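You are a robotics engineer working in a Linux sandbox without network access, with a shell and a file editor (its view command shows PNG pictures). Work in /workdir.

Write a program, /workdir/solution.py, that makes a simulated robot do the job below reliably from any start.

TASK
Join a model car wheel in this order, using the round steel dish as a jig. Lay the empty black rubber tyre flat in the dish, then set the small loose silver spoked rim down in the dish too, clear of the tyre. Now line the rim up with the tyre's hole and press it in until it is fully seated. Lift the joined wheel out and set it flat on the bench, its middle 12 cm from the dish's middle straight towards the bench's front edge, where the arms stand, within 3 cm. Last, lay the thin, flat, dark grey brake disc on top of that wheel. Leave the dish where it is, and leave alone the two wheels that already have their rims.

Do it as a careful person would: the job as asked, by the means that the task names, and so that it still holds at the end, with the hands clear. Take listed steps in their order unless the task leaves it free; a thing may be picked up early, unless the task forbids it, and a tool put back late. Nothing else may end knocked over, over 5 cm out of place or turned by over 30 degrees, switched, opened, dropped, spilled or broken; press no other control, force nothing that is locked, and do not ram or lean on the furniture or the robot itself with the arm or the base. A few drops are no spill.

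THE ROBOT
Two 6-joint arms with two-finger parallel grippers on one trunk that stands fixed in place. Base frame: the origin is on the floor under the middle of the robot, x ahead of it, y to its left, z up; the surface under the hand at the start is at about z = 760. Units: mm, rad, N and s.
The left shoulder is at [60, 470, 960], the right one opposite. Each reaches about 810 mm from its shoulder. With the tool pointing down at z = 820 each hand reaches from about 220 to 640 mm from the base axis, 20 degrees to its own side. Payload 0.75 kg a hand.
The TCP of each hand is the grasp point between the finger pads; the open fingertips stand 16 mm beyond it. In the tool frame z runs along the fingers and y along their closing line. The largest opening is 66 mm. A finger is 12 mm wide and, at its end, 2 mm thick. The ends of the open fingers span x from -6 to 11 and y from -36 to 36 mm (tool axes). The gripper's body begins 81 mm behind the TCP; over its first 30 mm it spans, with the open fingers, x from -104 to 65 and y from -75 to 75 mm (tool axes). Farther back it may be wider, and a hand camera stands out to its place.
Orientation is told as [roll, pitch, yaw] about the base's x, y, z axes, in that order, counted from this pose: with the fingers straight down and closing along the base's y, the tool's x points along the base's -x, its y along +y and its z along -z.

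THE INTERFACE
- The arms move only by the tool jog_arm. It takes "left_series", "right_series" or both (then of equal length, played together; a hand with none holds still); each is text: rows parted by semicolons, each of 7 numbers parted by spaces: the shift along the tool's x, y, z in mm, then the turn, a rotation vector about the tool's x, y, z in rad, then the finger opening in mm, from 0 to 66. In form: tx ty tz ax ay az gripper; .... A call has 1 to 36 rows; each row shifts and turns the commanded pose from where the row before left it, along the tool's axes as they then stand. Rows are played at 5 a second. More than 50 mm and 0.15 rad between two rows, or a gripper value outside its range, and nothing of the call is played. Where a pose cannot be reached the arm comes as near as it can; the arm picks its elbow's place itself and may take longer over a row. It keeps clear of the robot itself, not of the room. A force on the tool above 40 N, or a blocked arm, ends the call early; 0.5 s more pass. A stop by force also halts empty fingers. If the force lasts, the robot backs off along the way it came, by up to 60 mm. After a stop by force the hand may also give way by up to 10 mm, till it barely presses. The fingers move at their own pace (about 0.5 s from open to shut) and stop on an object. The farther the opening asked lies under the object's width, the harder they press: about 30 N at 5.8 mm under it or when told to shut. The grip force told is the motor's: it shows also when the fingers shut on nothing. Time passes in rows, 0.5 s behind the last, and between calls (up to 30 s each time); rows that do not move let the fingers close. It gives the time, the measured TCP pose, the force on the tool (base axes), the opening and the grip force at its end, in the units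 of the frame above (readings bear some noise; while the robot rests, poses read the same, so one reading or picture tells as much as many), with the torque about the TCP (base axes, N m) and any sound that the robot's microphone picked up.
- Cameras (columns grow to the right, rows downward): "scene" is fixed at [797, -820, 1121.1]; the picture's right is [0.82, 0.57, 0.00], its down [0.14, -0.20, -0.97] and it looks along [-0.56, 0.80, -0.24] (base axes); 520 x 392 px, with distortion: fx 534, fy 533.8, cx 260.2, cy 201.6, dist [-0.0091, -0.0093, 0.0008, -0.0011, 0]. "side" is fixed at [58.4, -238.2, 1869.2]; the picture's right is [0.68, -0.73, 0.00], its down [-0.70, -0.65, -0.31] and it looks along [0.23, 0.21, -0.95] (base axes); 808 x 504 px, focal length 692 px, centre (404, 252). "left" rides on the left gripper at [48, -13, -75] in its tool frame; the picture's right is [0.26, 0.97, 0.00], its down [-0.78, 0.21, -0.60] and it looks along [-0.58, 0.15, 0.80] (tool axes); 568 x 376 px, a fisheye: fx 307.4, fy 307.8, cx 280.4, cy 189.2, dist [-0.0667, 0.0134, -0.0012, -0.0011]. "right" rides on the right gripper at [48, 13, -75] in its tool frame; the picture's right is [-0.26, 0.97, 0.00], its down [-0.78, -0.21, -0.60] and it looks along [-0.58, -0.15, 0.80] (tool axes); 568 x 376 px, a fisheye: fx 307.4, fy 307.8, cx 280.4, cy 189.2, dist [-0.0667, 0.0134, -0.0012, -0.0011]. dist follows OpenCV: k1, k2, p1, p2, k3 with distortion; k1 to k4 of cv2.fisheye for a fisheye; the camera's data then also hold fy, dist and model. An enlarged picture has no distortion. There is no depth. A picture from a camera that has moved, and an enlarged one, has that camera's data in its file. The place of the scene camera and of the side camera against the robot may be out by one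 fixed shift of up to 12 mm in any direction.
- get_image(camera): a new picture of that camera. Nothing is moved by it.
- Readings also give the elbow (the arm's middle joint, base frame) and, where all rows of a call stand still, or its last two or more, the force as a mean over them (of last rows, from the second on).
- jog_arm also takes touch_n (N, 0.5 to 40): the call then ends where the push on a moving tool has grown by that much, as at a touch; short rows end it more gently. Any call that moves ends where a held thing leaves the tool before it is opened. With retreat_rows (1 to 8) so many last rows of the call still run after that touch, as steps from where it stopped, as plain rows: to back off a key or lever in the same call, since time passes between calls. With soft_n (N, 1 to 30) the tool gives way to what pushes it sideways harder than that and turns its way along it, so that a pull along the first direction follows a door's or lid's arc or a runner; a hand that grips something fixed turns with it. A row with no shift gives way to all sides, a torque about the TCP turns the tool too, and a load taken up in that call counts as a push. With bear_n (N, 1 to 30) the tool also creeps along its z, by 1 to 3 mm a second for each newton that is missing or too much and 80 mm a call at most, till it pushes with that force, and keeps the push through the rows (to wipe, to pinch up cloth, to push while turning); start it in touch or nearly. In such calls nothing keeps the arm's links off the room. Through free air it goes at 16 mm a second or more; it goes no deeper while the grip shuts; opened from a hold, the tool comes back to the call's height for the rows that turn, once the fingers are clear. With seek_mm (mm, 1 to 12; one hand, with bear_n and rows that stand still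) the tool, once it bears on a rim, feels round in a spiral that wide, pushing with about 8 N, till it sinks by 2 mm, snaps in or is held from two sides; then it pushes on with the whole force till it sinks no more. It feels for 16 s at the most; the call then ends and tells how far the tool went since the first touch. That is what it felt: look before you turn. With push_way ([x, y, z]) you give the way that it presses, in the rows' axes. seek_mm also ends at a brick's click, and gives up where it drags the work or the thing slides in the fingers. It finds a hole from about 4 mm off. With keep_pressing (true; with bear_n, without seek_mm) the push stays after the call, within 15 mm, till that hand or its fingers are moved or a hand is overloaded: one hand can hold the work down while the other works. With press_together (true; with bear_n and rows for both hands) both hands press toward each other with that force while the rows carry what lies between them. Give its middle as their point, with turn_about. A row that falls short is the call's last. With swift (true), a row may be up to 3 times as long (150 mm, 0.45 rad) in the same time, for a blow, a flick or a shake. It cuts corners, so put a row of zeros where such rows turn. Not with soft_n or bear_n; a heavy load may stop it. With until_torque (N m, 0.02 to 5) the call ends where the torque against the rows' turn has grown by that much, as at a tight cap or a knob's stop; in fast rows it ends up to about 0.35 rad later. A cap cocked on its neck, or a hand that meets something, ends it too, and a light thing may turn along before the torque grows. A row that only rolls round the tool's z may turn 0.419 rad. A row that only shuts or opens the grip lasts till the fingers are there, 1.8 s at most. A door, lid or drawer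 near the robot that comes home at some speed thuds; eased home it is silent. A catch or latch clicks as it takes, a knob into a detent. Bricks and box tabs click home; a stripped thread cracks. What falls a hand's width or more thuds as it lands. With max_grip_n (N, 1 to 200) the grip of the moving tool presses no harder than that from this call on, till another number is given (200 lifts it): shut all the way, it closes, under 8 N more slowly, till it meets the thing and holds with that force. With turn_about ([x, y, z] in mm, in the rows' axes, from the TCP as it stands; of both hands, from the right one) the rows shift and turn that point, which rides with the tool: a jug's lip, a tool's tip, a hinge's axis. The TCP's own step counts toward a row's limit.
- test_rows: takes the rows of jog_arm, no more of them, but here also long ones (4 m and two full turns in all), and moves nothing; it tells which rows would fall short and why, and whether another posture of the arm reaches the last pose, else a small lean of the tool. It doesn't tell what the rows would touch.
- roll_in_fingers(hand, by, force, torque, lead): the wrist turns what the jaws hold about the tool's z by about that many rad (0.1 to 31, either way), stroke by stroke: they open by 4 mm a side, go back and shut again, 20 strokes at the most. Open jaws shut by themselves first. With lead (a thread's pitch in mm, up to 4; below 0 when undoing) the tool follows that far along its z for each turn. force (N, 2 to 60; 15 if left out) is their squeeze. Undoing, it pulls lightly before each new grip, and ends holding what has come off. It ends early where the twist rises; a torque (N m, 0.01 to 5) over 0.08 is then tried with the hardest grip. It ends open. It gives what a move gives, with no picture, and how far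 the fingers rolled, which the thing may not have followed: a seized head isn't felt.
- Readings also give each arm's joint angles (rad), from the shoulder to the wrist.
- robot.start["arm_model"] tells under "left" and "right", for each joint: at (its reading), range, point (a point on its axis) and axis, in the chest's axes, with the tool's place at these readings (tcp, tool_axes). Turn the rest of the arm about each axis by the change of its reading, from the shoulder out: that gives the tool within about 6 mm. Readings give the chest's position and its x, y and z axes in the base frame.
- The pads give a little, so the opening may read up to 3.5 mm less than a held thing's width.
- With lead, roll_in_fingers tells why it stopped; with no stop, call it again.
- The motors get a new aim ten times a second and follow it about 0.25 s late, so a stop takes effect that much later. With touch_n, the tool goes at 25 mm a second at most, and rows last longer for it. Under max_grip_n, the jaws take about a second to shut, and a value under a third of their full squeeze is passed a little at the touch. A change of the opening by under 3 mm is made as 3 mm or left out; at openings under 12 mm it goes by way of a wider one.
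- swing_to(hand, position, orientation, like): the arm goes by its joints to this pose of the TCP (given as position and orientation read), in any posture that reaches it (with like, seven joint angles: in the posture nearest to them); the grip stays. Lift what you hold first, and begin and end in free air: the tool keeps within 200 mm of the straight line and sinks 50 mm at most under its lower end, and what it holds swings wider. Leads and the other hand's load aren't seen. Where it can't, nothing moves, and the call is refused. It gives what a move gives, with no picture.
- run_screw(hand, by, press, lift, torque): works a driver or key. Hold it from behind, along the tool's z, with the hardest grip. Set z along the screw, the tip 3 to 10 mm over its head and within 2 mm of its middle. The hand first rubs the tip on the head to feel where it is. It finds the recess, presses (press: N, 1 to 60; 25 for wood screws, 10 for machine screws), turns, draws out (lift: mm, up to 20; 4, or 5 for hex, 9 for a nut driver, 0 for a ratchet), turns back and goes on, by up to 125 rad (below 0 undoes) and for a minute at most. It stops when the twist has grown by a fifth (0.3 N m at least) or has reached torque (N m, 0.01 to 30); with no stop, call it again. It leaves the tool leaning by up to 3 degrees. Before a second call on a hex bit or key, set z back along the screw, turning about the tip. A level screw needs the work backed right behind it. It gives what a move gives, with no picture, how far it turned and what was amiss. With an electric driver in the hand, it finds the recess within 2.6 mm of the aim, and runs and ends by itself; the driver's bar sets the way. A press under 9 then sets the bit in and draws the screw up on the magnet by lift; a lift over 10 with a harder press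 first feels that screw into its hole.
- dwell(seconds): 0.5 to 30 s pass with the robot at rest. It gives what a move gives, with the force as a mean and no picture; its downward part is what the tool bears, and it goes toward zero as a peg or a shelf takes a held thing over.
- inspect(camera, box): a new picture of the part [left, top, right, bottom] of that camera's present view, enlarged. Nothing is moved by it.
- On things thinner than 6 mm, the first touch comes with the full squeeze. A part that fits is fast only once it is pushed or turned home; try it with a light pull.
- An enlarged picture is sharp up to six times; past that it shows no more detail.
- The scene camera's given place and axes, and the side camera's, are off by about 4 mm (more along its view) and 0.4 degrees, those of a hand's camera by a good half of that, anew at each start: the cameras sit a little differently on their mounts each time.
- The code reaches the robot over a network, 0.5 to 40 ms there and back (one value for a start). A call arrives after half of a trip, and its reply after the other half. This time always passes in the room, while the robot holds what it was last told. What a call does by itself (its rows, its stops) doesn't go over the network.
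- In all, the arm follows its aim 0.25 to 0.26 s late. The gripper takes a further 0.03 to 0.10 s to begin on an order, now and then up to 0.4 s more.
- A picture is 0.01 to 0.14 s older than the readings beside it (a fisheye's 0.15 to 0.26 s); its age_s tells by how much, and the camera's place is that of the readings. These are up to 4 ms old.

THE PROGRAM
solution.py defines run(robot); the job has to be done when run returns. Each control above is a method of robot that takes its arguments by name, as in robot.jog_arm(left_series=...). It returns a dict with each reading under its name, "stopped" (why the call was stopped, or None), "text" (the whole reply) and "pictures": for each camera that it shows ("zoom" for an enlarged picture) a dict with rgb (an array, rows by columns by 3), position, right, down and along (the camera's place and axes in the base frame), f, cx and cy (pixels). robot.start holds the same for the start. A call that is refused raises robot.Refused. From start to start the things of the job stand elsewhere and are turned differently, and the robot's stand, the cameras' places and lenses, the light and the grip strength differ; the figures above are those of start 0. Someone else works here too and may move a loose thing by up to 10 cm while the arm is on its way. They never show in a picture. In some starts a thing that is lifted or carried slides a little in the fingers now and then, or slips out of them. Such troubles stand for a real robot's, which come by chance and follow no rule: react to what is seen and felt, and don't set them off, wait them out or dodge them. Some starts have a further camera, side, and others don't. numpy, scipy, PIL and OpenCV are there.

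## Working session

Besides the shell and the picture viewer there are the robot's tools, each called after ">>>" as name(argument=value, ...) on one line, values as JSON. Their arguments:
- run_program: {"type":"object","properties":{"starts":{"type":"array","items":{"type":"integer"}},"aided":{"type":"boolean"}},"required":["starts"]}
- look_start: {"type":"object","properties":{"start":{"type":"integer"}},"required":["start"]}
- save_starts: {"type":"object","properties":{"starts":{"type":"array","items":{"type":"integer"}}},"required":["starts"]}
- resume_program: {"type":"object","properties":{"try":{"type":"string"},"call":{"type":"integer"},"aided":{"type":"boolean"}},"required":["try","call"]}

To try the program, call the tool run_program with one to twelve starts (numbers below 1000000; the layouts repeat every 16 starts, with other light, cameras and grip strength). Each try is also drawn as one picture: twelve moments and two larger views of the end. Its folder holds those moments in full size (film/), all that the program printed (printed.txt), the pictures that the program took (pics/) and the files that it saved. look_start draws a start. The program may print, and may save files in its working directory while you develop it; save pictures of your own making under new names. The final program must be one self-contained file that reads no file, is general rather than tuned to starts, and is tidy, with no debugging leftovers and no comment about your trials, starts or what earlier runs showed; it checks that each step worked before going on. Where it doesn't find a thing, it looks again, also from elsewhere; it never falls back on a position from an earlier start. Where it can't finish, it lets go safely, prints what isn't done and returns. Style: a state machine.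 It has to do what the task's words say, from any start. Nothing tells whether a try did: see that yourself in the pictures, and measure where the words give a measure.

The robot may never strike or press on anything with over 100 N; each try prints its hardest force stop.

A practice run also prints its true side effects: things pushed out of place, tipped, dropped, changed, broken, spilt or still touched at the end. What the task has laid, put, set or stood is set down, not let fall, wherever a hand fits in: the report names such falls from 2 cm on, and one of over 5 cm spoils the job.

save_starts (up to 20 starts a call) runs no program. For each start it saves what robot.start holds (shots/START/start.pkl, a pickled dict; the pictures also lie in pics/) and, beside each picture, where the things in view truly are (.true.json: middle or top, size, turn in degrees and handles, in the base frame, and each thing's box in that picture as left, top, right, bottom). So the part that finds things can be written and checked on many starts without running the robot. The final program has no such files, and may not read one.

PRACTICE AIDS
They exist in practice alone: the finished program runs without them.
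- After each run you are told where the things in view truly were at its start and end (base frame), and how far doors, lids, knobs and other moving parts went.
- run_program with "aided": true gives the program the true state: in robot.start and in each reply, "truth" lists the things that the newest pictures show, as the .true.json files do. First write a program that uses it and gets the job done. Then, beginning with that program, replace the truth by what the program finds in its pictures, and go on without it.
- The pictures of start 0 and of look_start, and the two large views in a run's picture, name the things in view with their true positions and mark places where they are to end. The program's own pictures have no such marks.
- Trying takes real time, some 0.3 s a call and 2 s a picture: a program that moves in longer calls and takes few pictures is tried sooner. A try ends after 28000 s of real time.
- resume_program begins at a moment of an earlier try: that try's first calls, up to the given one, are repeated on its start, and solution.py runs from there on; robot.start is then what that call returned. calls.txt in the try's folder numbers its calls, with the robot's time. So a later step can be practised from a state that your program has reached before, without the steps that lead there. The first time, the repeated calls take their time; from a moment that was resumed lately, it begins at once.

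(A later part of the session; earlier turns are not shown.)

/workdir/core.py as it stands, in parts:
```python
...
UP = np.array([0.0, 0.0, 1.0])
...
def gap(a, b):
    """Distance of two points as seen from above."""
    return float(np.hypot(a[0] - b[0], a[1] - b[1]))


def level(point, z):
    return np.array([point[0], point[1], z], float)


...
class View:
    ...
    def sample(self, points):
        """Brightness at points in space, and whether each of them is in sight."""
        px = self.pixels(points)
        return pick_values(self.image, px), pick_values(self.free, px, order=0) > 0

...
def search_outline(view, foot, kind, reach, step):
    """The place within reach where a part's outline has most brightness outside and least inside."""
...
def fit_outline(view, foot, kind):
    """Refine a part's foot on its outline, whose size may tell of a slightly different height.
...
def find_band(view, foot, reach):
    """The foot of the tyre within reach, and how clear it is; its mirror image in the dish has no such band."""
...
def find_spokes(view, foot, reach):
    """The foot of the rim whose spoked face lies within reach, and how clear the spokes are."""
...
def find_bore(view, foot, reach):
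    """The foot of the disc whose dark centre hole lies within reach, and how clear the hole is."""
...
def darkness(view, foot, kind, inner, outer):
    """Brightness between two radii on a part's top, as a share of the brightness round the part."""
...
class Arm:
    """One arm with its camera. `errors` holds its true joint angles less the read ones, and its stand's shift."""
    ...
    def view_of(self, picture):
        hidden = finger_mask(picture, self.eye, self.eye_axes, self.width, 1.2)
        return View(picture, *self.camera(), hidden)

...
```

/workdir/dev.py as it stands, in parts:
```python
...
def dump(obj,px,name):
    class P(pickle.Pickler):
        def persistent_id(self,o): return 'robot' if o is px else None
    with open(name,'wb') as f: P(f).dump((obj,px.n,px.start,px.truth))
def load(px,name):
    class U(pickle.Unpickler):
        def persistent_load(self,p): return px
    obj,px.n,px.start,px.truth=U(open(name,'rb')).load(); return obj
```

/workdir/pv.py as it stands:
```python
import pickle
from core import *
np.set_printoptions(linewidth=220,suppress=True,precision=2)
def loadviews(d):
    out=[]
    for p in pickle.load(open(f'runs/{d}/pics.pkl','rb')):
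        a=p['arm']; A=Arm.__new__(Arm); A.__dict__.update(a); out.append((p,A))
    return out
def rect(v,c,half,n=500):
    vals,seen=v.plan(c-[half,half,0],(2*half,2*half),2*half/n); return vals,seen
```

```bash
cd /workdir && cat src/a_kin.py src/c_arm.py src/d_map.py
```

```text
"""Joins a model wheel in a steel dish, sets it on the bench and lays the brake disc on it.

The hand cameras find the parts. Their sightings and the fingertips' touches also tell how far the
soft arms truly lie from their readings. The class Job at the end holds the state machine.
Lengths are in mm, angles in rad and forces in N; a part's foot is the middle of its underside.
"""

from collections import namedtuple
from contextlib import suppress

import cv2
import numpy as np
from scipy.ndimage import map_coordinates
from scipy.optimize import least_squares, minimize
from scipy.spatial.transform import Rotation

# ---------------------------------------------------------------- kinematics

SIGN = {"right": 1, "left": -1}
UP = np.array([0.0, 0.0, 1.0])
TOOL_DOWN = np.diag([-1.0, 1.0, -1.0])
UPPER_ARM = np.array([60.0, 0.0, 300.0])
FOREARM = 300.0
WRIST_TO_TCP = 199.8


def rot_y(a):
    c, s = np.cos(a), np.sin(a)
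    return np.array([[c, 0, s], [0, 1, 0], [-s, 0, c]])


def rot_z(a):
    c, s = np.cos(a), np.sin(a)
    return np.array([[c, -s, 0], [s, c, 0], [0, 0, 1.0]])


def unit(v):
    return v / np.linalg.norm(v)


def gap(a, b):
    """Distance of two points as seen from above."""
    return float(np.hypot(a[0] - b[0], a[1] - b[1]))


def level(point, z):
    return np.array([point[0], point[1], z], float)


def shoulder(side):
    return np.array([60.0, -470.0 * SIGN[side], 960.0])


def forward(side, q):
    """Position and axes of the TCP at six joint angles."""
    m = SIGN[side]
    R = rot_z(m * q[0]) @ rot_y(q[1])
    p = shoulder(side) + R @ UPPER_ARM
    R = R @ rot_y(q[2])
    p = p + R[:, 2] * FOREARM
    R = R @ rot_z(m * q[3]) @ rot_y(q[4]) @ rot_z(m * q[5])
    return p + R[:, 2] * WRIST_TO_TCP, R


def inverse(side, p, R, roll_near=2.0):
    """Joint angles for a TCP pose, elbow up; None where it is out of reach."""
    m = SIGN[side]
    w = p - R[:, 2] * WRIST_TO_TCP - shoulder(side)
    heading, radius = np.arctan2(w[1], w[0]), np.hypot(w[0], w[1])
    upper, crank = np.linalg.norm(UPPER_ARM), np.arctan2(UPPER_ARM[0], UPPER_ARM[2])
    cos_bend = (w @ w - upper ** 2 - FOREARM ** 2) / (2 * upper * FOREARM)
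    if abs(cos_bend) > 1:
        return None
    bend = np.arccos(cos_bend)
    lift = np.arctan2(radius, w[2]) - np.arctan2(FOREARM * np.sin(bend), upper + FOREARM * cos_bend)
    W = (rot_z(heading) @ rot_y(lift + bend)).T @ R
    roll = m * np.arctan2(W[2, 1], -W[2, 0])
    roll += 2 * np.pi * np.round((roll_near - roll) / (2 * np.pi))
    return np.array([m * heading, lift - crank, bend + crank, m * np.arctan2(W[1, 2], W[0, 2]),
                     np.arccos(np.clip(W[2, 2], -1, 1)), roll])


def trunk_clearance(side, q):
    """How near the arm comes to the trunk's axis, from the shoulder to the wrist."""
    p, R = forward(side, q)
    links = np.linspace(shoulder(side), p - R[:, 2] * WRIST_TO_TCP, 12)
    return np.hypot(links[:, 0], links[:, 1]).min()


def leaned(heading, lean):
    """Tool axes with level jaws, the fingers leaning towards `heading` and the camera above them."""
    return rot_z(heading) @ rot_y(np.pi - lean) @ rot_z(np.pi)


def jacobian(side, q):
    """How the TCP shifts (mm) and turns (rad) for a turn of each joint."""
    p, R = forward(side, q)
    moved = [forward(side, q + 1e-4 * step) for step in np.eye(6)]
    return np.array([np.r_[p1 - p, turn_between(R, R1)] for p1, R1 in moved]).T / 1e-4


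def turn_between(R0, R1):
    return Rotation.from_matrix(R1 @ R0.T).as_rotvec()


def read_pose(reply, side):
    axes = Rotation.from_euler("xyz", reply[side + "_orientation"]).as_matrix() @ TOOL_DOWN
    return np.array(reply[side + "_position"], float), axes


def read_joints(reply, side):
    """The coarse joint readings, refined by the finer reading of the pose."""
    q = np.array(reply[side + "_joint angles"], float)[[0, 1, 3, 4, 5, 6]]
    (p, R), (p_read, R_read) = forward(side, q), read_pose(reply, side)
    weights = np.array([0.006] * 3 + [1.5] * 3)
    J = weights[:, None] * jacobian(side, q)
    return q + np.linalg.solve(J.T @ J + np.eye(6), J.T @ (weights * np.r_[p_read - p, turn_between(R, R_read)]))

# ----------------------------------------------------------------------- arm

# A joint slides only once its aim lies farther from it than its dead band, counted from its sag.
DEAD_BAND = np.array([2.1, 19.0, 8.0, 3.5, 4.5, 4.0]) * 1e-3
SAG = np.array([0, -11.0, 0, 0, 0, 0]) * 1e-3
STIFFNESS = np.array([150.0, 165.0, 190.0, 25.0, 95.0, 10.0])
IDLE_TORQUE = np.array([0, 0.8, 0.1, 0, 0, 0])
TORQUE_TRUST = np.array([0.3, 1.0, 1.0, 0.7, 1.0, 0.0])
WORTH_MOVING = np.array([0.4, 0.6, 3.0, 4.0, 1.2, 8.0]) * 1e-3
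FINE_JOINTS = [0, 1, 4]
WAIST, SHOULDER = np.eye(6)[:2]
JAW_TURN = 0.3
TRUNK_ROOM = 213.0
TIP_CORNER = np.array([-2.45, 0.0, 16.0])
TIP_HALF_WIDTH = 4.95
TIPS_BOX = [170, 50, 400, 200]


class Trouble(Exception):
    """A step went wrong, or the robot ended a move early."""


class Missing(Trouble):
    """A part was looked for everywhere in vain."""


def tip_offset(R):
    """From the TCP to the grip's middle, level with the fingertips' lowest corner and nearer to it as they lean."""
    slant = abs(R[2, 0])
    heel = TIP_HALF_WIDTH * np.exp(-slant / 0.4)
    return R @ TIP_CORNER + heel * (R[:, 0] - slant * UP)


class Arm:
    """One arm with its camera. `errors` holds its true joint angles less the read ones, and its stand's shift."""

    def __init__(self, robot, side):
        self.robot, self.side = robot, side
        self.errors = np.zeros(9)
        self.opening = 66.0
        self.heard = ""
        self.note(robot.start)
        self.aim = self.landing = self.joints
        p, R = read_pose(robot.start, side)
        picture = robot.start["pictures"][side]
        self.eye = (picture["position"] - p) @ R
        self.eye_axes = R.T @ np.stack([picture["right"], picture["down"], picture["along"]], 1)
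        self.wide = None

    def note(self, reply):
        self.joints = read_joints(reply, self.side)
        self.width = reply[self.side + "_grip_width"]
        self.heard += reply.get("heard") or ""
        self.reply = reply

    def tool(self, joints=None, errors=None):
        errors = self.errors if errors is None else errors
        p, R = forward(self.side, (self.joints if joints is None else joints) + errors[:6])
        return p + errors[6:], R

    def tip(self, joints=None, errors=None):
        p, R = self.tool(joints, errors)
        return p + tip_offset(R)

    def camera(self, joints=None, errors=None):
        p, R = self.tool(joints, errors)
        return p + R @ self.eye, R @ self.eye_axes

    def solve(self, point, R):
        """Joint readings that bring the fingertips to a point; None if that strains the arm."""
        q = inverse(self.side, point - tip_offset(R) - self.errors[6:], R)
        if q is None:
            return None
        q -= self.errors[:6]
        easy = q[2] > 0.6 and q[4] > 0.25 and abs(q[3]) < 1.5 and abs(q[5]) < 2.97
        return q if easy and trunk_clearance(self.side, q) > TRUNK_ROOM else None

    def bearing(self, point):
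        offset = point - shoulder(self.side)
        return np.arctan2(offset[1], offset[0])

    def grasp_axes(self, point, lean):
        return leaned(self.bearing(point) + SIGN[self.side] * JAW_TURN, lean)

    def least_lean(self, point, elbow=0.95):
        """The most upright lean at which the fingertips reach a point and the air above it, the elbow well bent."""
        for lean in np.radians(np.arange(0, 50, 1.0)):
            R = self.grasp_axes(point, lean)
            low, high = self.solve(point, R), self.solve(point + 45 * UP, R)
            if low is not None and high is not None and low[2] > elbow:
                return lean
        return np.inf

    def play(self, aims, rest=1, **options):
        """Send the joints' aims as rows, split where a step is too long for one."""
        rows, start = [], self.aim
        for aim in aims:
            (p0, R0), (p1, R1) = forward(self.side, start), forward(self.side, aim)
            parts = int(max(np.linalg.norm(p1 - p0) / 44, Rotation.from_matrix(R0.T @ R1).magnitude() / 0.13)) + 1
            for part in range(1, parts + 1):
                p1, R1 = forward(self.side, start + (aim - start) * part / parts)
                rows.append([*((p1 - p0) @ R0), *Rotation.from_matrix(R0.T @ R1).as_rotvec(), self.opening])
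                p0, R0 = p1, R1
            start = aim
        rows += [[0] * 6 + [self.opening]] * rest
        self.aim, self.wide = start, None
        for first in range(0, len(rows), 36):
            text = ";".join(" ".join(f"{x:.6f}" for x in row) for row in rows[first:first + 36])
            self.note(self.robot.jog_arm(**{self.side + "_series": text}, **options))
            if self.reply["stopped"]:
                self.aim = self.joints + SAG + self.slack() * (TORQUE_TRUST > 0)
                raise Trouble(self.reply["stopped"])

    def slack(self):
        """How far each joint's aim lies from the joint, as its motor's torque tells."""
        J = jacobian(self.side, self.joints)
        at_wrist = J[:3].T - np.cross(J[3:].T, forward(self.side, self.joints)[1][:, 2] * WRIST_TO_TCP)
        torque = at_wrist @ self.reply[self.side + "_force"] / 1000 + J[3:].T @ self.reply[self.side + "_ft_torque"]
        return (IDLE_TORQUE - torque) / STIFFNESS

    def resync(self, trust):
        """In free air the friction in the force reading tells where the joints' aims lie."""
        slack = np.clip(self.aim - self.joints - SAG, -2 * DEAD_BAND, 2 * DEAD_BAND)
        self.aim = self.joints + SAG + slack + trust * TORQUE_TRUST * (self.slack() - slack)

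    def follow(self, path):
        """Run through joint angles, each joint aimed past its dead band."""
        aims, reached, way = [], self.joints, np.zeros(6)
        for q in path:
            moves = np.abs(q - reached) > np.where(np.sign(q - reached) == way, 0, WORTH_MOVING)
            way = np.where(moves, np.sign(q - reached), way)
            reached = np.where(moves, q, reached)
            aims.append(reached + SAG + way * DEAD_BAND)
        far = np.abs(path[-1] - self.joints).max() > 0.25
        self.play(aims, rest=2)
        self.resync(0.6 if far else 0.25)

    def go(self, point, R=None, pace=25.0):
        """Take the fingertips along a straight line, at about `pace` mm a row, easing in at the end."""
        start, R0 = self.tip(), self.tool()[1]
        R = R0 if R is None else R
        goal = self.solve(point, R)
        if goal is None:
            raise Trouble(f"the {self.side} hand can't reach {np.round(point)}")
        count = int(max(np.linalg.norm(point - start) / pace, np.abs(goal - self.joints).max() / 0.12) * 1.4) + 2
        path = []
        for share in np.sin(np.linspace(0, np.pi / 2, count + 1)[1:]):
            q = self.joints + (goal - self.joints) * share
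            for _ in range(2):
                q = q + self.fine_step(start + (point - start) * share - self.tip(q), q)
            path.append(q)
        self.follow(path)

    def fine_step(self, shift, q):
        """The turns of waist, shoulder and wrist that shift the fingertips by a small step."""
        tip = self.tip(q)
        slopes = np.stack([self.tip(q + 1e-3 * np.eye(6)[j]) - tip for j in FINE_JOINTS], 1) / 1e-3
        step = np.zeros(6)
        step[FINE_JOINTS] = np.linalg.solve(slopes, shift)
        return step

    def turn_joints(self, step):
        """A small step; the joints that have no part in it are aimed at the middle of their dead band."""
        way = np.sign(step) * (np.abs(step) > WORTH_MOVING)
        slack = way * np.maximum(way * (self.aim - self.joints - SAG), 0.85 * DEAD_BAND)
        self.play([self.joints + SAG + slack + np.abs(way) * step])

    def nudge(self, shift):
        self.turn_joints(self.fine_step(shift, self.joints))
        self.resync(0.2)

    def slope(self, point):
        """The way on which the shoulder alone lifts the fingertips from a point, for one mm of height."""
        arm = point - shoulder(self.side)
        return UP - level(arm, 0) * arm[2] / (arm[0] ** 2 + arm[1] ** 2)

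    def line_up(self, point, within, tries=4):
        """Bring the fingertips onto the line on which they will sink to a point."""
        for _ in range(tries):
            tip = self.tip()
            miss = point + (tip[2] - point[2]) * self.slope(point) - tip
            if np.linalg.norm(miss) < within:
                return True
            self.nudge(miss)
        return False

    def sink(self, z):
        """Lower the hand by the shoulder alone, past the level z and on till it follows no more.

        Tells how far above z the fingertips have landed.
        """
        tip = self.tip()
        start = self.joints + SAG + SHOULDER * DEAD_BAND
        per_mm = SHOULDER / gap(tip, shoulder(self.side))
        drop = max(tip[2] - z, 0) + 2.5
        self.play([start + per_mm * part for part in np.linspace(0, drop, int(drop / 2) + 2)], rest=2)
        for more in (2.5, 5, 7.5, 10):
            height = self.tip()[2]
            self.play([start + per_mm * (drop + more)], rest=2)
            dbg("    sink", height - z, self.tip()[2] - z, self.slack()[1] * 1000)
            if height - self.tip()[2] < 0.7:
                break
        self.landing = self.joints
        return self.tip()[2] - z

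    def sweep(self, distance):
        """Take the load off the fingertips and swing them sideways by the waist, to the left if above zero."""
        turn = abs(distance) / gap(self.tip(), shoulder(self.side))
        way = WAIST * SIGN[self.side] * np.sign(distance)
        eased = self.joints + SAG - 0.7 * DEAD_BAND * SHOULDER
        self.play([eased] * 4 + [eased + way * (DEAD_BAND + turn * share) for share in np.linspace(0.2, 1, 4)])

    def push_down(self, forces):
        """Aim the joints so that their springs press the fingertips straight down, with each force in turn."""
        J = jacobian(self.side, self.joints)
        levers = (J[:3].T + np.cross(J[3:].T, tip_offset(forward(self.side, self.joints)[1]))) / 1000
        self.play([self.joints + SAG - force * levers[:, 2] / STIFFNESS for force in forces], rest=3)
        return self.reply[self.side + "_force"][2]

    def relax(self):
        """Take the load off the fingertips without lifting them."""
        self.play([self.joints + SAG - 0.35 * DEAD_BAND * SHOULDER], rest=2)

    def set_fingers(self, opening, rest=4, **options):
        self.opening = float(np.clip(opening, 0, 66))
        self.play([], rest, **options)

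    def view_of(self, picture):
        hidden = finger_mask(picture, self.eye, self.eye_axes, self.width, 1.2)
        return View(picture, *self.camera(), hidden)

    def look(self):
        """The wide view from where the hand stands."""
        if self.wide is None:
            self.wide = self.robot.get_image(camera=self.side)["pictures"][self.side]
        return self.view_of(self.wide)

    def zoom(self, point, radius):
        """An enlarged view round a point; None where the point lies outside the picture."""
        origin, axes = self.camera()
        lens = self.robot.start["pictures"][self.side]
        u, v = to_pixels(lens, (point - origin) @ axes)
        height, width = lens["rgb"].shape[:2]
        half = min(max(40, radius * lens["f"] / np.linalg.norm(point - origin)), u, v, width - u, height - v)
        if half < 25:
            return None
        box = [int(x) for x in (u - half, v - half, u + half, v + half)]
        return self.view_of(self.robot.inspect(camera=self.side, box=box)["pictures"]["zoom"])

    def find_eye(self):
        """Measure where the camera sits on the hand; tells whether the fingertips showed clearly."""
        picture = self.robot.inspect(camera=self.side, box=TIPS_BOX)["pictures"]["zoom"]
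        eye, share = fit_fingertips(picture, self.eye, self.eye_axes, self.width)
        if share > 0.6:
            self.eye = eye
        return share > 0.6


# ----------------------------------------------------------------------- map

BENCH = 760.0
ERROR_SPREAD = np.array([0.01, 0.012, 0.012, 0.04, 0.04, 0.05, 5.0, 5.0, 5.0])


class Mark:
    """A part at one resting place."""

    def __init__(self, kind, foot):
        self.kind, self.foot = kind, np.array(foot, float)


class Map:
    """Fits the arms' errors and the parts' places together to all that was seen and felt."""

    def __init__(self, arms):
        self.arms, self.sightings, self.touches = list(arms), [], []

    def sight(self, arm, view, mark, foot, spread):
        ray = unit((foot + mark_height(mark.kind) * UP - view.origin) @ view.axes)
        self.sightings.append((arm, arm.joints, mark, ray, spread))

    def touch(self, arm, z):
        self.touches.append((arm, arm.joints, z))

    def forget(self, count):
        """Keep only the first sightings; the later ones may show a part that was on the move."""
        del self.sightings[count:]
        self.fit()

    def fit(self):
        """Updates arms and marks; gives each sighting's miss in mm."""
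        marks = list({id(s[2]): s[2] for s in self.sightings}.values())
        split = 9 * len(self.arms)

        def misses(x):
            errors = dict(zip(self.arms, x[:split].reshape(-1, 9) * ERROR_SPREAD))
            places = dict(zip(marks, x[split:].reshape(-1, 2)))
            cameras, sights = {}, []
            for arm, joints, mark, ray, _ in self.sightings:
                if id(joints) not in cameras:
                    cameras[id(joints)] = arm.camera(joints, errors[arm])
                origin, axes = cameras[id(joints)]
                v = (level(places[mark], mark.foot[2] + mark_height(mark.kind)) - origin) @ axes
                sights.append(v - ray * (v @ ray))
            return np.array(sights), np.array([arm.tip(q, errors[arm])[2] - z for arm, q, z in self.touches])

        def cost(x, scale):
            sights, touches = misses(x)
            sights = sights / np.array([s[4] for s in self.sightings])[:, None]
            size = np.maximum((sights ** 2).sum(1, keepdims=True), 1e-9) / scale ** 2
            return np.r_[(sights * np.sqrt(np.log1p(size) / size)).ravel(), np.arcsinh(touches / 0.5), x[:split]]

        x = np.concatenate([arm.errors / ERROR_SPREAD for arm in self.arms] + [m.foot[:2] for m in marks])
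        for scale in (10.0, 2.0):
            x = least_squares(cost, x, args=(scale,), max_nfev=12, ftol=1e-4).x
        for arm, errors in zip(self.arms, x[:split].reshape(-1, 9)):
            arm.errors = errors * ERROR_SPREAD
        for mark, place in zip(marks, x[split:].reshape(-1, 2)):
            mark.foot[:2] = place
        return np.linalg.norm(misses(x)[0], axis=1)
```

```bash
cd /workdir && cat build.sh devrun.py summ.py faults.py; ls runs | tail -30; ls runs/022_start14 | head -20
```

```text
#!/bin/bash
cd /workdir; cat src/[a-z]_*.py > core.py
import sys; sys.path.insert(0,'/workdir')
import core, traceback
from core import *
from dev import *
def fmt(a):
    if isinstance(a,(float,np.floating)): return '%.2f'%a
    if isinstance(a,dict): return '{'+', '.join('%s %s'%(k,fmt(v)) for k,v in a.items())+'}'
    if isinstance(a,(list,tuple)): return '('+' '.join(fmt(v) for v in a)+')'
    if isinstance(a,np.ndarray): return '['+' '.join('%.1f'%v for v in a.ravel())+']'
    return str(a)
def go(robot,repeat=0,J=Job):
    px=Proxy(robot)
    def dbg(*a):
        if a[0]=='STATE': px.tag=a[1]
        px.say(*map(fmt,a))
    def truth(name):
        if len(px.truth)==4: dbg('  truth',name,'rim-tyre',px.T('rim')-px.T('tyre'),'disc-tyre',px.T('disc')-px.T('tyre'),'tyre-dish',px.T('tyre')-px.T('dish'),'dish',px.T('dish'),'tilt',[px.truth[k].get('tilt') for k in('rim','tyre','disc')])
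    def state(job,arm,R,held,name):
        c=arm.tip()+arm.tool()[1]@R.T@held; ty=job.marks['tyre'].foot; B=rot_z(arm.bearing(ty))
        v=arm.zoom(ty+10*UP,24); f,q,sn=fit_outline(v,search_outline(v,ty,'tyre',7,.5),'tyre')
        dbg('  '+name,'depth %.1f'%(FLOOR+10-c[2]),'rel',((c-f)@B)[:2],'tyre',((f-ty)@B)[:2],'q%.2f/%.2f'%(q,sn),*((px.T('rim')-px.T('tyre'),px.truth['rim']['tilt'],px.truth['tyre']['tilt'],px.T('dish')[:2]) if px.truth else ()))
    core.dbg=dbg; core.dbg_truth=truth; core.dbg_state=state; core.dbg_again=lambda k:k<repeat
    core.dbg_extra=lambda A:A.reply['text'].split('chest axes')[1].split(']]')[1].strip()
    try:
        job=J(px); px.arms={a.side:a for a in job.arms}; job.run()
    finally: px.save()
import sys,glob,re,pickle
for d in sorted(glob.glob('runs/%s_start*'%sys.argv[1]),key=lambda s:int(s.split('start')[1])):
    L=open(d+'/log.txt').read().split('\n'); f=lambda k:[l for l in L if k in l]
    T=f('truth'); last=re.sub(r'\.0\b','',T[-1].split('truth')[1]) if T else ''
    print('==',d.split('start')[1],'fitter',(f('carry rim') or ['? ? ? ?'])[-1].split()[3],'h',[l.split()[-1] for l in f('] height')],'press',[l.split()[2]+('s' if 'snap' in l else '') for l in f('] press')],last,re.sub(r'^\[\d+\] ','',(f('] final') or [''])[-1]))
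    for i,l in enumerate(L):
        if 'TROUBLE' in l: print('    ',l[:90].replace('stopped in row ','row '),'|',[x for x in L[:i] if 'STATE' in x][-1].split()[-1])
import devrun, core
from core import *
LAY={(465,24):8,(484,23):9,(466,49):10,(489,-39):12,(470,-60):14,(487,33):15,(473,-11):4,(483,-64):6,(490,-72):1,(538,-13):11}
class Faulty(Job):
    PLAN={}
    def __init__(s,robot):
        super().__init__(robot); s.fault=None; s.px=robot; s.n=0; s.chosen=False
    def choose(s):
        if not s.chosen:
            s.chosen=True; s.fault=s.PLAN.get(LAY.get(tuple(int(x) for x in s.px.T('dish')[:2])))
    def lay_tyre(s):
        s.choose(); return super().lay_tyre()
    def drop(s):
        a=s.load.arm; w=a.opening; a.set_fingers(a.width+8); a.set_fingers(w); core.dbg('FAULT',s.fault); core.dbg_truth('fault'); s.fault=None
    def carry_over(s,point):
        f=s.fault
        if f and f[0]=='wall' and f[1]==s.state.__name__:
            d=s.marks['dish'].foot; a=s.load.arm
            other=a.tip() if gap(a.tip(),d)>40 else point
            super().carry_over(d+f[2]*unit(level(other-d,0))); s.drop()
        super().carry_over(point)
    def hook_in(s,hole,R):
        f=s.fault
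        if f and f[0]=='aim':
            s.n+=1; hole=hole+f[1]*s.ahead()
            if s.n>=2: s.fault=None
        if f and f[0]=='over':
            s.fitter.go(level(hole+f[1]*s.ahead(),s.fitter.tip()[2]),R); s.drop()
        super().hook_in(hole,R)
    def put(s,point):
        f=s.fault
        if f and f[0]=='disc' and s.load.kind=='disc':
            a=s.load.arm; a.go(a.tip()+[f[1],0,0]); s.drop()
        super().put(point)
def go(robot,plan):
    Faulty.PLAN=plan; devrun.go(robot,J=Faulty)
017_start0
017_start13
017_start2
017_start3
017_start5
017_start7
018_start8
018_start9
019_start10
019_start12
019_start14
019_start15
019_start8
019_start9
020_start17
020_start20
020_start22
020_start24
020_start27
020_start8
021_start17
021_start27
021_start33
021_start43
022_start10
022_start12
022_start14
022_start15
022_start8
022_start9
calls.txt
film
film.png
log.pkl
log.txt
pics
pics.pkl
printed.txt
solution.py
```

```bash
cd /workdir && cat dev.py | head -120; cat t_ty5.py | head -40; grep -n "disc" runs/022_start14/log.txt | tail -40
```

```text
import pickle,copy,numpy as np,sys
np.set_printoptions(linewidth=200,suppress=True,precision=2)
N=dict(tyre='front model tyre',rim='front silver model wheel',dish='steel parts dish',disc='grey brake disc')
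class Proxy:
    """logs every call"""
    def __init__(s,robot,n0=0):
        s._r=robot; s.start=robot.start; s.Refused=robot.Refused; s.log=[]; s.pics=[]; s.n=n0; s.tag=''; s.truth={}; s.arms={}
        s._t(robot.start); s.out=open('log.txt','w')
    def _t(s,r):
        for t in r.get('truth') or []:
            for k,n in N.items():
                if t['name']==n: s.truth[k]=t
    def T(s,k): return np.array(s.truth[k]['centre'],float)
    def say(s,*a): print('[%d]'%s.n,*a,file=s.out,flush=True)
    def __getattr__(s,name):
        if name.startswith('__'): raise AttributeError(name)
        f=getattr(s._r,name)
        def call(**kw):
            r=f(**kw); s.n+=1; s._t(r)
            e=dict(n=s.n,name=name,kw=kw,tag=s.tag,r={k:v for k,v in r.items() if k not in('pictures','truth')},truth=copy.deepcopy(s.truth))
            s.log.append(e)
            for c,p in (r.get('pictures') or {}).items():
                a=s.arms.get(kw.get('camera'))
                st=dict(joints=a.joints,errors=a.errors.copy(),eye=a.eye.copy(),eye_axes=a.eye_axes,width=a.width,side=a.side) if a else None
                s.pics.append(dict(pic=p,tag='%d %s'%(s.n,s.tag),n=s.n,arm=st,truth=e['truth']))
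            return r
        return call
    def save(s):
        pickle.dump(s.log,open('log.pkl','wb')); pickle.dump(s.pics,open('pics.pkl','wb'))
def dump(obj,px,name):
    class P(pickle.Pickler):
        def persistent_id(self,o): return 'robot' if o is px else None
    with open(name,'wb') as f: P(f).dump((obj,px.n,px.start,px.truth))
def load(px,name):
    class U(pickle.Unpickler):
        def persistent_load(self,p): return px
    obj,px.n,px.start,px.truth=U(open(name,'rb')).load(); return obj
from pv import *
import time
def tyre_edges(view, foot, shifts, width, every=1):
    out = OUTWARD[::every]
    top = foot + 10 * UP
    rings = np.array([top + r * out for r in (9.17, 9.87, 10.57)] + [silhouette(view.origin, foot, "tyre", top[2])[::every]])
    rings = rings + np.asarray(shifts)[..., None, None, :]
    (outside, seen), (inside, seen_too) = view.sample(rings + width * out), view.sample(rings - width * out)
    seen &= seen_too
    inner, band, outer, outline = np.moveaxis(np.clip(np.log((outside + 5) / (inside + 5)), -CAP, CAP) * seen, -2, 0)
    return (inner + np.abs(outer) - 2 * np.abs(band) + outline).mean(-1) / CAP / 3, seen.mean((-1, -2))
CAP=0.2
def find_tyre(view, foot, reach):
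    grid = np.arange(-reach, reach + 0.01, 0.4)
    shifts = np.stack(np.meshgrid(grid, grid, [0]), -1).reshape(-1, 3)
    start = foot + shifts[tyre_edges(view, foot, shifts, 0.35, 3)[0].argmax()]
    sight = unit(start + 10*UP - view.origin)
    steps = np.array([[0.3, 0, 0], [0, 0.3, 0], 2 * sight])
    fit = minimize(lambda x: -tyre_edges(view, x, np.zeros(3), 0.2)[0], start, method="Nelder-Mead",
                   options={"initial_simplex": np.vstack([start, start + steps]), "xatol": 0.05, "fatol": 0.002})
    clarity, in_sight = tyre_edges(view, fit.x, np.zeros(3), 0.2)
    return level(view.on_level(fit.x + 8 * UP, foot[2] + 8), foot[2]), clarity, in_sight, fit.x[2]-foot[2]
cases=pickle.load(open('tyre_cases.pkl','rb')); rng=np.random.default_rng(0); pos=[];neg=[];t0=0
for c in cases:
    if np.linalg.norm(c['v'].origin-c['g'])>200: continue
    v=c['v']; v.image=v.image.astype(np.float32); g=c['g']
    reach=8 if c['st']=='look_round' else 6
    t=time.time(); f,q,s,dz=find_tyre(v,g,reach); t0+=time.time()-t
    f0,fits,s0=fit_outline(v,search_outline(v,g,'tyre',reach,.7),'tyre')
    e=np.nan
    if c['st'] in('set_wheel','inspect_jig'):
        hub,sp=find_spokes(v,f+1.15*UP,3)
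        if sp>.35: e=gap(hub,f)
    pos.append((q/max(s,.3),q,s,dz,fits/max(s0,.3),gap(f,f0),e,np.linalg.norm(v.origin-f),c['d'],c['n'],c['st']))
    a=rng.uniform(0,7); g2=g+rng.uniform(9,20)*np.array([np.cos(a),np.sin(a),0])
    f2,q2,s2,dz2=find_tyre(v,g2,5)
    if gap(f2,f)>1.5: neg.append((q2/max(s2,.3),q2,s2,dz2,gap(f2,f),q,c['n']))
pos.sort(); print('time',t0/len(cases)); print('ratio q sight dz | oldratio gap spokeerr dist')
for r in pos[:20]: print(np.array(r[:8]),*r[8:])
A=np.array([r[:8] for r in pos]); print('ratio pct',np.percentile(A[:,0],[10,25,50,90]),'spoke err',np.nanpercentile(A[:,6],[50,90,100]))
2:[5] look left [380.0 170.0 880.0] True ((disc [382.0 109.0]) (tyre [358.0 -39.0]) (rim [384.0 112.0]))
4:[7]    measure disc [-0.2 0.8 0.0] 0.87 1.00
17:[28] look right [540.0 -130.0 890.0] True ((disc [432.0 -235.0]) (rim [395.0 82.0]) (rim [508.0 48.0]) (rim [584.0 -108.0]) (rim [596.0 -122.0]) (rim [434.0 -234.0]))
19:[30]    measure disc [0.0 -0.8 0.0] 0.89 1.00
20:[32] look right [510.0 -70.0 880.0] True ((disc [425.0 -232.0]) (rim [390.0 97.0]) (rim [426.0 -230.0]) (dish [467.0 -60.0]))
23:[34]    measure disc [-0.0 -0.7 0.0] 0.82 1.00
27:[39] look right [330.0 30.0 880.0] True ((disc [396.0 104.0]) (tyre [383.0 -73.0]) (rim [396.0 100.0]))
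56:[84]   truth set rim-tyre [-12.0 -24.0 -1.0] disc-tyre [-49.0 -184.0 -7.0] tyre-dish [8.0 13.0 1.0] dish [470.0 -60.0 768.0] tilt (0 0 0)
83:[126]   truth released rim-tyre [0.0 0.0 1.0] disc-tyre [-49.0 -179.0 -7.0] tyre-dish [11.0 9.0 1.0] dish [467.0 -61.0 768.0] tilt (0 0 0)
93:[139]   truth pressed rim-tyre [0.0 0.0 0.0] disc-tyre [-52.0 -177.0 -7.0] tyre-dish [12.0 9.0 1.0] dish [469.0 -63.0 768.0] tilt (0 0 0)
108:[166]   truth wheel rim-tyre [0.0 0.0 0.0] disc-tyre [78.0 -168.0 -3.0] tyre-dish [-119.0 0.0 -3.0] dish [470.0 -63.0 768.0] tilt (0 0 0)
109:[166] STATE lay_disc
110:[168]    measure disc [-0.2 0.0 0.0] 0.76 1.00
111:[170]    measure disc [-0.0 -0.2 0.0] 0.77 1.00
114:[175]    measure disc [-0.1 -0.0 0.0] 0.78 1.00
115:[176]   grip disc 11.70
117:[182] FAULT (disc 9)
118:[182]   truth fault rim-tyre [0.0 0.0 0.0] disc-tyre [11.0 -4.0 7.0] tyre-dish [-119.0 0.0 -3.0] dish [470.0 -63.0 768.0] tilt (0 0 0)
119:[182] TROUBLE the disc has slipped out of the fingers
120:[182]   truth trouble rim-tyre [0.0 0.0 0.0] disc-tyre [11.0 -4.0 7.0] tyre-dish [-119.0 0.0 -3.0] dish [470.0 -63.0 768.0] tilt (0 0 0)
122:[183]   truth wheel rim-tyre [0.0 0.0 0.0] disc-tyre [11.0 -4.0 7.0] tyre-dish [-119.0 0.0 -3.0] dish [470.0 -63.0 768.0] tilt (0 0 0)
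123:[183] STATE lay_disc
124:[185] look right [370.0 -50.0 840.0] True ((disc [190.0 11.0]) (tyre [356.0 -62.0]) (rim [482.0 -27.0]) (rim [513.0 -64.0]) (dish [474.0 -62.0]))
125:[186]    measure disc [0.4 -0.2 0.0] 0.58 0.84
126:[188] TROUBLE the disc isn't where it was
127:[188]   truth trouble rim-tyre [0.0 0.0 0.0] disc-tyre [11.0 -4.0 7.0] tyre-dish [-119.0 0.0 -3.0] dish [470.0 -63.0 768.0] tilt (0 0 0)
129:[188]   truth wheel rim-tyre [0.0 0.0 0.0] disc-tyre [11.0 -4.0 7.0] tyre-dish [-119.0 0.0 -3.0] dish [470.0 -63.0 768.0] tilt (0 0 0)
130:[188] STATE lay_disc
153:[243] TROUBLE the disc is nowhere to be seen
154:[243]   truth trouble rim-tyre [0.0 0.0 0.0] disc-tyre [11.0 -4.0 7.0] tyre-dish [-119.0 0.0 -3.0] dish [470.0 -63.0 768.0] tilt (0 0 0)
156:[243]   truth wheel rim-tyre [0.0 0.0 0.0] disc-tyre [11.0 -4.0 7.0] tyre-dish [-119.0 0.0 -3.0] dish [470.0 -63.0 768.0] tilt (0 0 0)
157:[243] STATE lay_disc
180:[302] TROUBLE the disc is nowhere to be seen
181:[302]   truth trouble rim-tyre [0.0 0.0 0.0] disc-tyre [11.0 -4.0 7.0] tyre-dish [-119.0 0.0 -3.0] dish [470.0 -63.0 768.0] tilt (0 0 0)
183:[302]   truth wheel rim-tyre [0.0 0.0 0.0] disc-tyre [11.0 -4.0 7.0] tyre-dish [-119.0 0.0 -3.0] dish [470.0 -63.0 768.0] tilt (0 0 0)
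184:[302] STATE lay_disc
207:[357] TROUBLE the disc is nowhere to be seen
208:[357]   truth trouble rim-tyre [0.0 0.0 0.0] disc-tyre [11.0 -4.0 7.0] tyre-dish [-119.0 0.0 -3.0] dish [470.0 -63.0 768.0] tilt (0 0 0)
```

```bash
cd /workdir && cat pv.py; cat > t_disc.py <<'EOF'
from pv import *
import glob,re,pickle
import core
core.dbg=lambda *a:None
res=[]
for d in sorted(glob.glob('runs/0[12][0-9]_start*')):
    if d[5:8]<'019': continue
    try: P={p['n']:p for p in pickle.load(open(d+'/pics.pkl','rb'))}
    except Exception as e: continue
    L=open(d+'/log.txt').read().split('\n'); st=''
    for i,l in enumerate(L):
        if 'STATE' in l: st=l.split()[-1]
        m=re.match(r'\[(\d+)\]\s+measure disc \[.*\] (\S+) (\S+)',l)
        if not m: continue
        n=int(m[1]); fits,sight=float(m[2]),float(m[3])
        if fits<=max(.18,.6*sight): continue
        p=P.get(n)
        if p is None: continue
        res.append((d,n,st,p,fits,sight))
pickle.dump(res,open('disc_cases.pkl','wb')); print(len(res))
EOF
python3 t_disc.py
```

```text
import pickle
from core import *
np.set_printoptions(linewidth=220,suppress=True,precision=2)
def loadviews(d):
    out=[]
    for p in pickle.load(open(f'runs/{d}/pics.pkl','rb')):
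        a=p['arm']; A=Arm.__new__(Arm); A.__dict__.update(a); out.append((p,A))
    return out
def rect(v,c,half,n=500):
    vals,seen=v.plan(c-[half,half,0],(2*half,2*half),2*half/n); return vals,seen
167
```

```bash
cd /workdir && cat > t_disc2.py <<'EOF'
from pv import *
res=pickle.load(open('disc_cases.pkl','rb')); out=[]
for d,n,st,p,fits,sight in res:
    A=Arm.__new__(Arm); A.__dict__.update(p['arm']); v=A.view_of(p['pic'])
    pic=p['pic']; h,w=pic['rgb'].shape[:2]
    ray=v.axes@np.array([(w/2-pic['cx'])/pic['f'],(h/2-pic['cy'])/pic['f'],1])
    # the zoom's axes are those of the hand camera
    g=v.origin+ray*(765-v.origin[2])/ray[2]; g[2]=760
    f,q,s=fit_outline(v,search_outline(v,g,'disc',8,.7),'disc')
    b,c=find_bore(v,f,1.5)
    out.append((c,darkness(v,f,'disc',8.5,10),darkness(v,f,'disc',0,4),q,s,fits,np.linalg.norm(v.origin-f),gap(b,f),f[0],f[1],d[5:],n,st))
out.sort()
for r in out[:25]: print(np.array(r[:10]),*r[10:])
print(np.percentile([r[0] for r in out],[10,50,90]))
out.sort(key=lambda r:r[1])
for r in out[:12]: print(np.array(r[:10]),*r[10:])
EOF
python3 t_disc2.py
```

```text
[ -0.13   0.78   0.52   0.92   1.     0.94 243.53   0.9  389.87  98.88] 022_start12 8 look_round
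[ -0.13   0.78   0.48   0.88   1.     0.88 235.2    0.71 383.6  104.53] 021_start33 8 look_round
[ -0.11   0.78   0.49   0.88   1.     0.88 235.31   1.06 383.6  103.28] 020_start17 8 look_round
[ -0.1    0.79   0.5    0.9    1.     0.9  240.22   0.71 387.56  97.89] 020_start22 8 look_round
[ -0.1    0.86   0.45   0.66   1.     0.66 260.47   0.79 401.03 114.3 ] 022_start12 15 look_round
[ -0.1    0.78   0.48   0.88   1.     0.88 235.87   0.71 383.46 103.06] 021_start17 8 look_round
[ -0.09   0.83   0.41   0.67   1.     0.67 280.59   0.56 394.52 160.93] 020_start8 12 look_round
[ -0.08   0.81   0.43   0.65   1.     0.71 282.06   0.5  393.16 159.7 ] 020_start24 13 look_round
[ -0.08   0.78   0.49   0.87   1.     0.87 235.45   1.06 381.97 109.57] 022_start14 7 look_round
[ -0.06   0.77   0.48   0.88   1.     0.88 235.01   1.06 381.83 109.79] 019_start14 7 look_round
[ -0.06   0.81   0.41   0.64   1.     0.66 289.42   1.46 389.77 209.23] 019_start15 12 look_round
[ -0.05   0.8    0.41   0.61   1.     0.65 288.98   1.12 390.23 209.99] 022_start15 12 look_round
[ -0.05   0.78   0.57   0.17   1.     0.83 289.63   1.27 298.89 -16.67] 022_start9 30 look_round
[ -0.02   0.4    0.05   0.61   1.     0.58 283.33   0.56 178.4   16.55] 022_start14 186 lay_disc
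[ -0.01   0.76   0.43   0.17   1.     0.76 288.55   2.12 298.83 -18.39] 019_start9 30 look_round
[ -0.     0.81   0.36   0.33   1.     0.75 304.24   1.8  285.25 -39.63] 019_start9 19 look_round
[ -0.     0.82   0.56   0.23   1.     0.69 312.88   2.12 287.24  -9.92] 022_start9 8 look_round
[ -0.     0.81   0.93   0.12   1.     0.67 313.07   1.68 290.1  -13.26] 019_start9 8 look_round
[  -0.      0.79    0.85    0.12    1.      0.81  348.3     1.95  334.04 -118.52] 020_start27 16 look_round
[ -0.     0.78   0.58   0.45   1.     0.95 244.86   0.79 395.42 185.39] 019_start15 21 look_round
[  -0.      0.99    0.98    0.      1.      0.65  350.1     1.8   401.66 -169.19] 022_start10 15 look_round
[  -0.      1.      1.      0.      1.      0.82  401.4     1.12  362.99 -212.85] 022_start8 17 look_round
[  -0.      1.      1.      0.      1.      0.75  417.11    1.6   318.19 -123.07] 021_start27 11 look_round
[  -0.      1.      1.      0.      1.      0.82  417.93    1.52  318.88 -123.83] 020_start27 11 look_round
[  -0.      0.99    0.99    0.      1.      0.82  326.58    0.79  433.47 -147.15] 020_start17 15 look_round
[-0.    1.1   1.43]
[ -0.02   0.4    0.05   0.61   1.     0.58 283.33   0.56 178.4   16.55] 022_start14 186 lay_disc
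[   1.23    0.66    0.08    0.8     1.      0.8   104.43    0.5   432.39 -165.02] 019_start14 159 lay_disc
[   1.12    0.68    0.08    0.75    1.      0.76  101.59    0.35  432.29 -163.63] 021_start33 177 lay_disc
[   1.3     0.68    0.09    0.73    1.      0.72  101.93    0.25  481.71 -173.15] 021_start17 183 lay_disc
[  1.23   0.69   0.13   0.72   1.     0.73 101.6    0.56 220.68 -83.28] 019_start9 165 lay_disc
[   1.4     0.75    0.13    0.78    1.      0.78  104.66    0.25  434.01 -230.94] 022_start14 175 lay_disc
[ -0.01   0.76   0.43   0.17   1.     0.76 288.55   2.12 298.83 -18.39] 019_start9 30 look_round
[ -0.06   0.77   0.48   0.88   1.     0.88 235.01   1.06 381.83 109.79] 019_start14 7 look_round
[ -0.1    0.78   0.48   0.88   1.     0.88 235.87   0.71 383.46 103.06] 021_start17 8 look_round
[ -0.08   0.78   0.49   0.87   1.     0.87 235.45   1.06 381.97 109.57] 022_start14 7 look_round
[ -0.05   0.78   0.57   0.17   1.     0.83 289.63   1.27 298.89 -16.67] 022_start9 30 look_round
[ -0.11   0.78   0.49   0.88   1.     0.88 235.31   1.06 383.6  103.28] 020_start17 8 look_round
```

```bash
cd /workdir && cat > t_bore.py <<'EOF'
from pv import *
import glob,re
import core
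core.dbg=lambda *a:None
out=[]
for d in sorted(glob.glob('runs/0[12][0-9]_start*')):
    if d[5:8]<'019': continue
    try: P=pickle.load(open(d+'/pics.pkl','rb'))
    except Exception as e: continue
    for p in P:
        t=p['truth']
        if len(t)<4 or p['arm'] is None or p['pic'].get('model')=='fisheye': continue
        ty=np.array(t['tyre']['centre'],float); ri=np.array(t['rim']['centre'],float); di=np.array(t['disc']['centre'],float)
        if gap(ty,ri)>1 or ty[2]>766.5: continue
        A=Arm.__new__(Arm); A.__dict__.update(p['arm']); v=A.view_of(p['pic'])
        ft=level(ty,760)
        if not v.sample(np.array([ft+10*UP]))[1].all(): continue
        f,b=find_band(v,ft,10)
        if b<.2: continue
        on=gap(di,ty)<14 and di[2]<774
        g,c=find_bore(v,f+10*UP,12)
        out.append((on,c,gap(g,f),gap(di,ty),np.linalg.norm(v.origin-f),darkness(v,g,'disc',3,5.5),darkness(v,g,'disc',8.5,10),find_spokes(v,g,2)[1],d[5:],p['tag']))
for on in (False,True):
    o=sorted([r for r in out if r[0]==on],key=lambda r:r[1],reverse=not on)
    print(on,len(o))
    for r in o[:12]: print(np.array(r[1:8]),*r[8:])
EOF
python3 t_bore.py
```

```text
False 75
[  1.2   10.43   2.24 129.44   0.07   0.66   0.11] 020_start27 224 lay_disc
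[  1.16  10.43   2.24 129.4    0.07   0.66   0.11] 020_start27 225 lay_disc
[  1.16  10.4    1.   129.6    0.07   0.67   0.11] 021_start27 227 lay_disc
[  1.11  10.61   1.   129.61   0.07   0.67   0.11] 021_start27 226 lay_disc
[  1.05  10.85   1.   127.79   0.07   0.56   0.12] 020_start22 160 lay_disc
[  0.95  10.54   4.47 125.14   0.05   0.64   0.09] 020_start24 181 lay_disc
[  0.94  10.4    1.   127.92   0.06   0.54   0.12] 020_start22 161 lay_disc
[  0.87   9.25   1.41 126.83   0.06   0.7    0.1 ] 021_start43 200 lay_disc
[  0.83   6.75   2.24 126.73   0.07   0.62   0.11] 022_start15 279 lay_disc
[  0.83   6.73   0.   127.12   0.06   0.72   0.13] 019_start10 187 lay_disc
[  0.82  11.65   1.41 125.31   0.05   0.65   0.11] 019_start12 162 lay_disc
[  0.82   7.08   2.24 126.72   0.08   0.64   0.1 ] 022_start15 278 lay_disc
True 51
[  0.84   0.9    0.   142.75   1.68   0.54   0.12] 020_start24 189 check_all
[  0.92   0.9    0.   142.75   1.72   0.56   0.12] 020_start24 190 check_all
[  0.98   1.27   2.   144.54   1.87   0.73   0.17] 020_start8 191 check_all
[  1.     1.     1.   145.47   1.91   0.64   0.11] 019_start8 189 check_all
[  1.01   2.37   2.24 139.97   1.69   1.22   0.22] 020_start20 167 check_all
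[  1.01   2.61   2.24 138.92   1.9    1.38   0.16] 022_start15 292 check_all
[  1.01   0.71   1.41 134.75   1.96   0.48   0.12] 021_start27 235 lay_disc
[  1.03   1.6    1.41 141.23   1.62   1.1    0.17] 019_start9 180 check_all
[  1.04   1.6    1.41 141.23   1.61   1.09   0.17] 019_start9 179 check_all
[  1.05   2.24   2.24 138.9    2.11   1.34   0.21] 022_start15 291 check_all
[  1.05   0.25   1.   145.46   2.21   0.49   0.14] 019_start8 190 check_all
[  1.06   1.25   1.41 138.15   1.9    1.14   0.16] 019_start15 179 lay_disc
```

```bash
cd /workdir && sed -i 's/        on=gap(di,ty)<14 and di\[2\]<774/        on=gap(di,ty)<14 and di[2]<774\n        if not on and gap(di,ty)<30: continue/' t_bore.py && python3 t_bore.py | head -14
```

```text
False 42
[  0.63   6.49 121.02 144.75   0.37   0.58   0.2 ] 021_start27 213 set_wheel
[  0.61   6.49 121.02 144.76   0.37   0.58   0.2 ] 021_start27 212 set_wheel
[  0.6    3.76 124.84 139.83   0.82   0.49   0.19] 020_start27 211 set_wheel
[  0.6    6.37 124.33 142.89   0.35   0.57   0.16] 021_start43 186 set_wheel
[  0.59   4.43 209.35 136.75   0.55   0.39   0.22] 019_start10 152 set_wheel
[  0.58   3.76 124.84 139.83   0.8    0.49   0.18] 020_start27 210 set_wheel
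[  0.51   6.54 209.35 136.75   0.31   0.58   0.14] 019_start10 151 set_wheel
[  0.49   6.37 124.33 142.88   0.35   0.57   0.19] 021_start43 185 set_wheel
[  0.48   3.81 203.74 136.95   0.37   0.32   0.69] 022_start10 276 set_wheel
[  0.48   3.25 120.1  141.05   0.47   0.35   0.14] 019_start15 144 set_wheel
[  0.47   2.75 203.74 136.96   0.62   0.45   0.18] 022_start10 275 set_wheel
[  0.47   3.25 120.1  141.05   0.47   0.36   0.15] 019_start15 145 set_wheel
True 51
```

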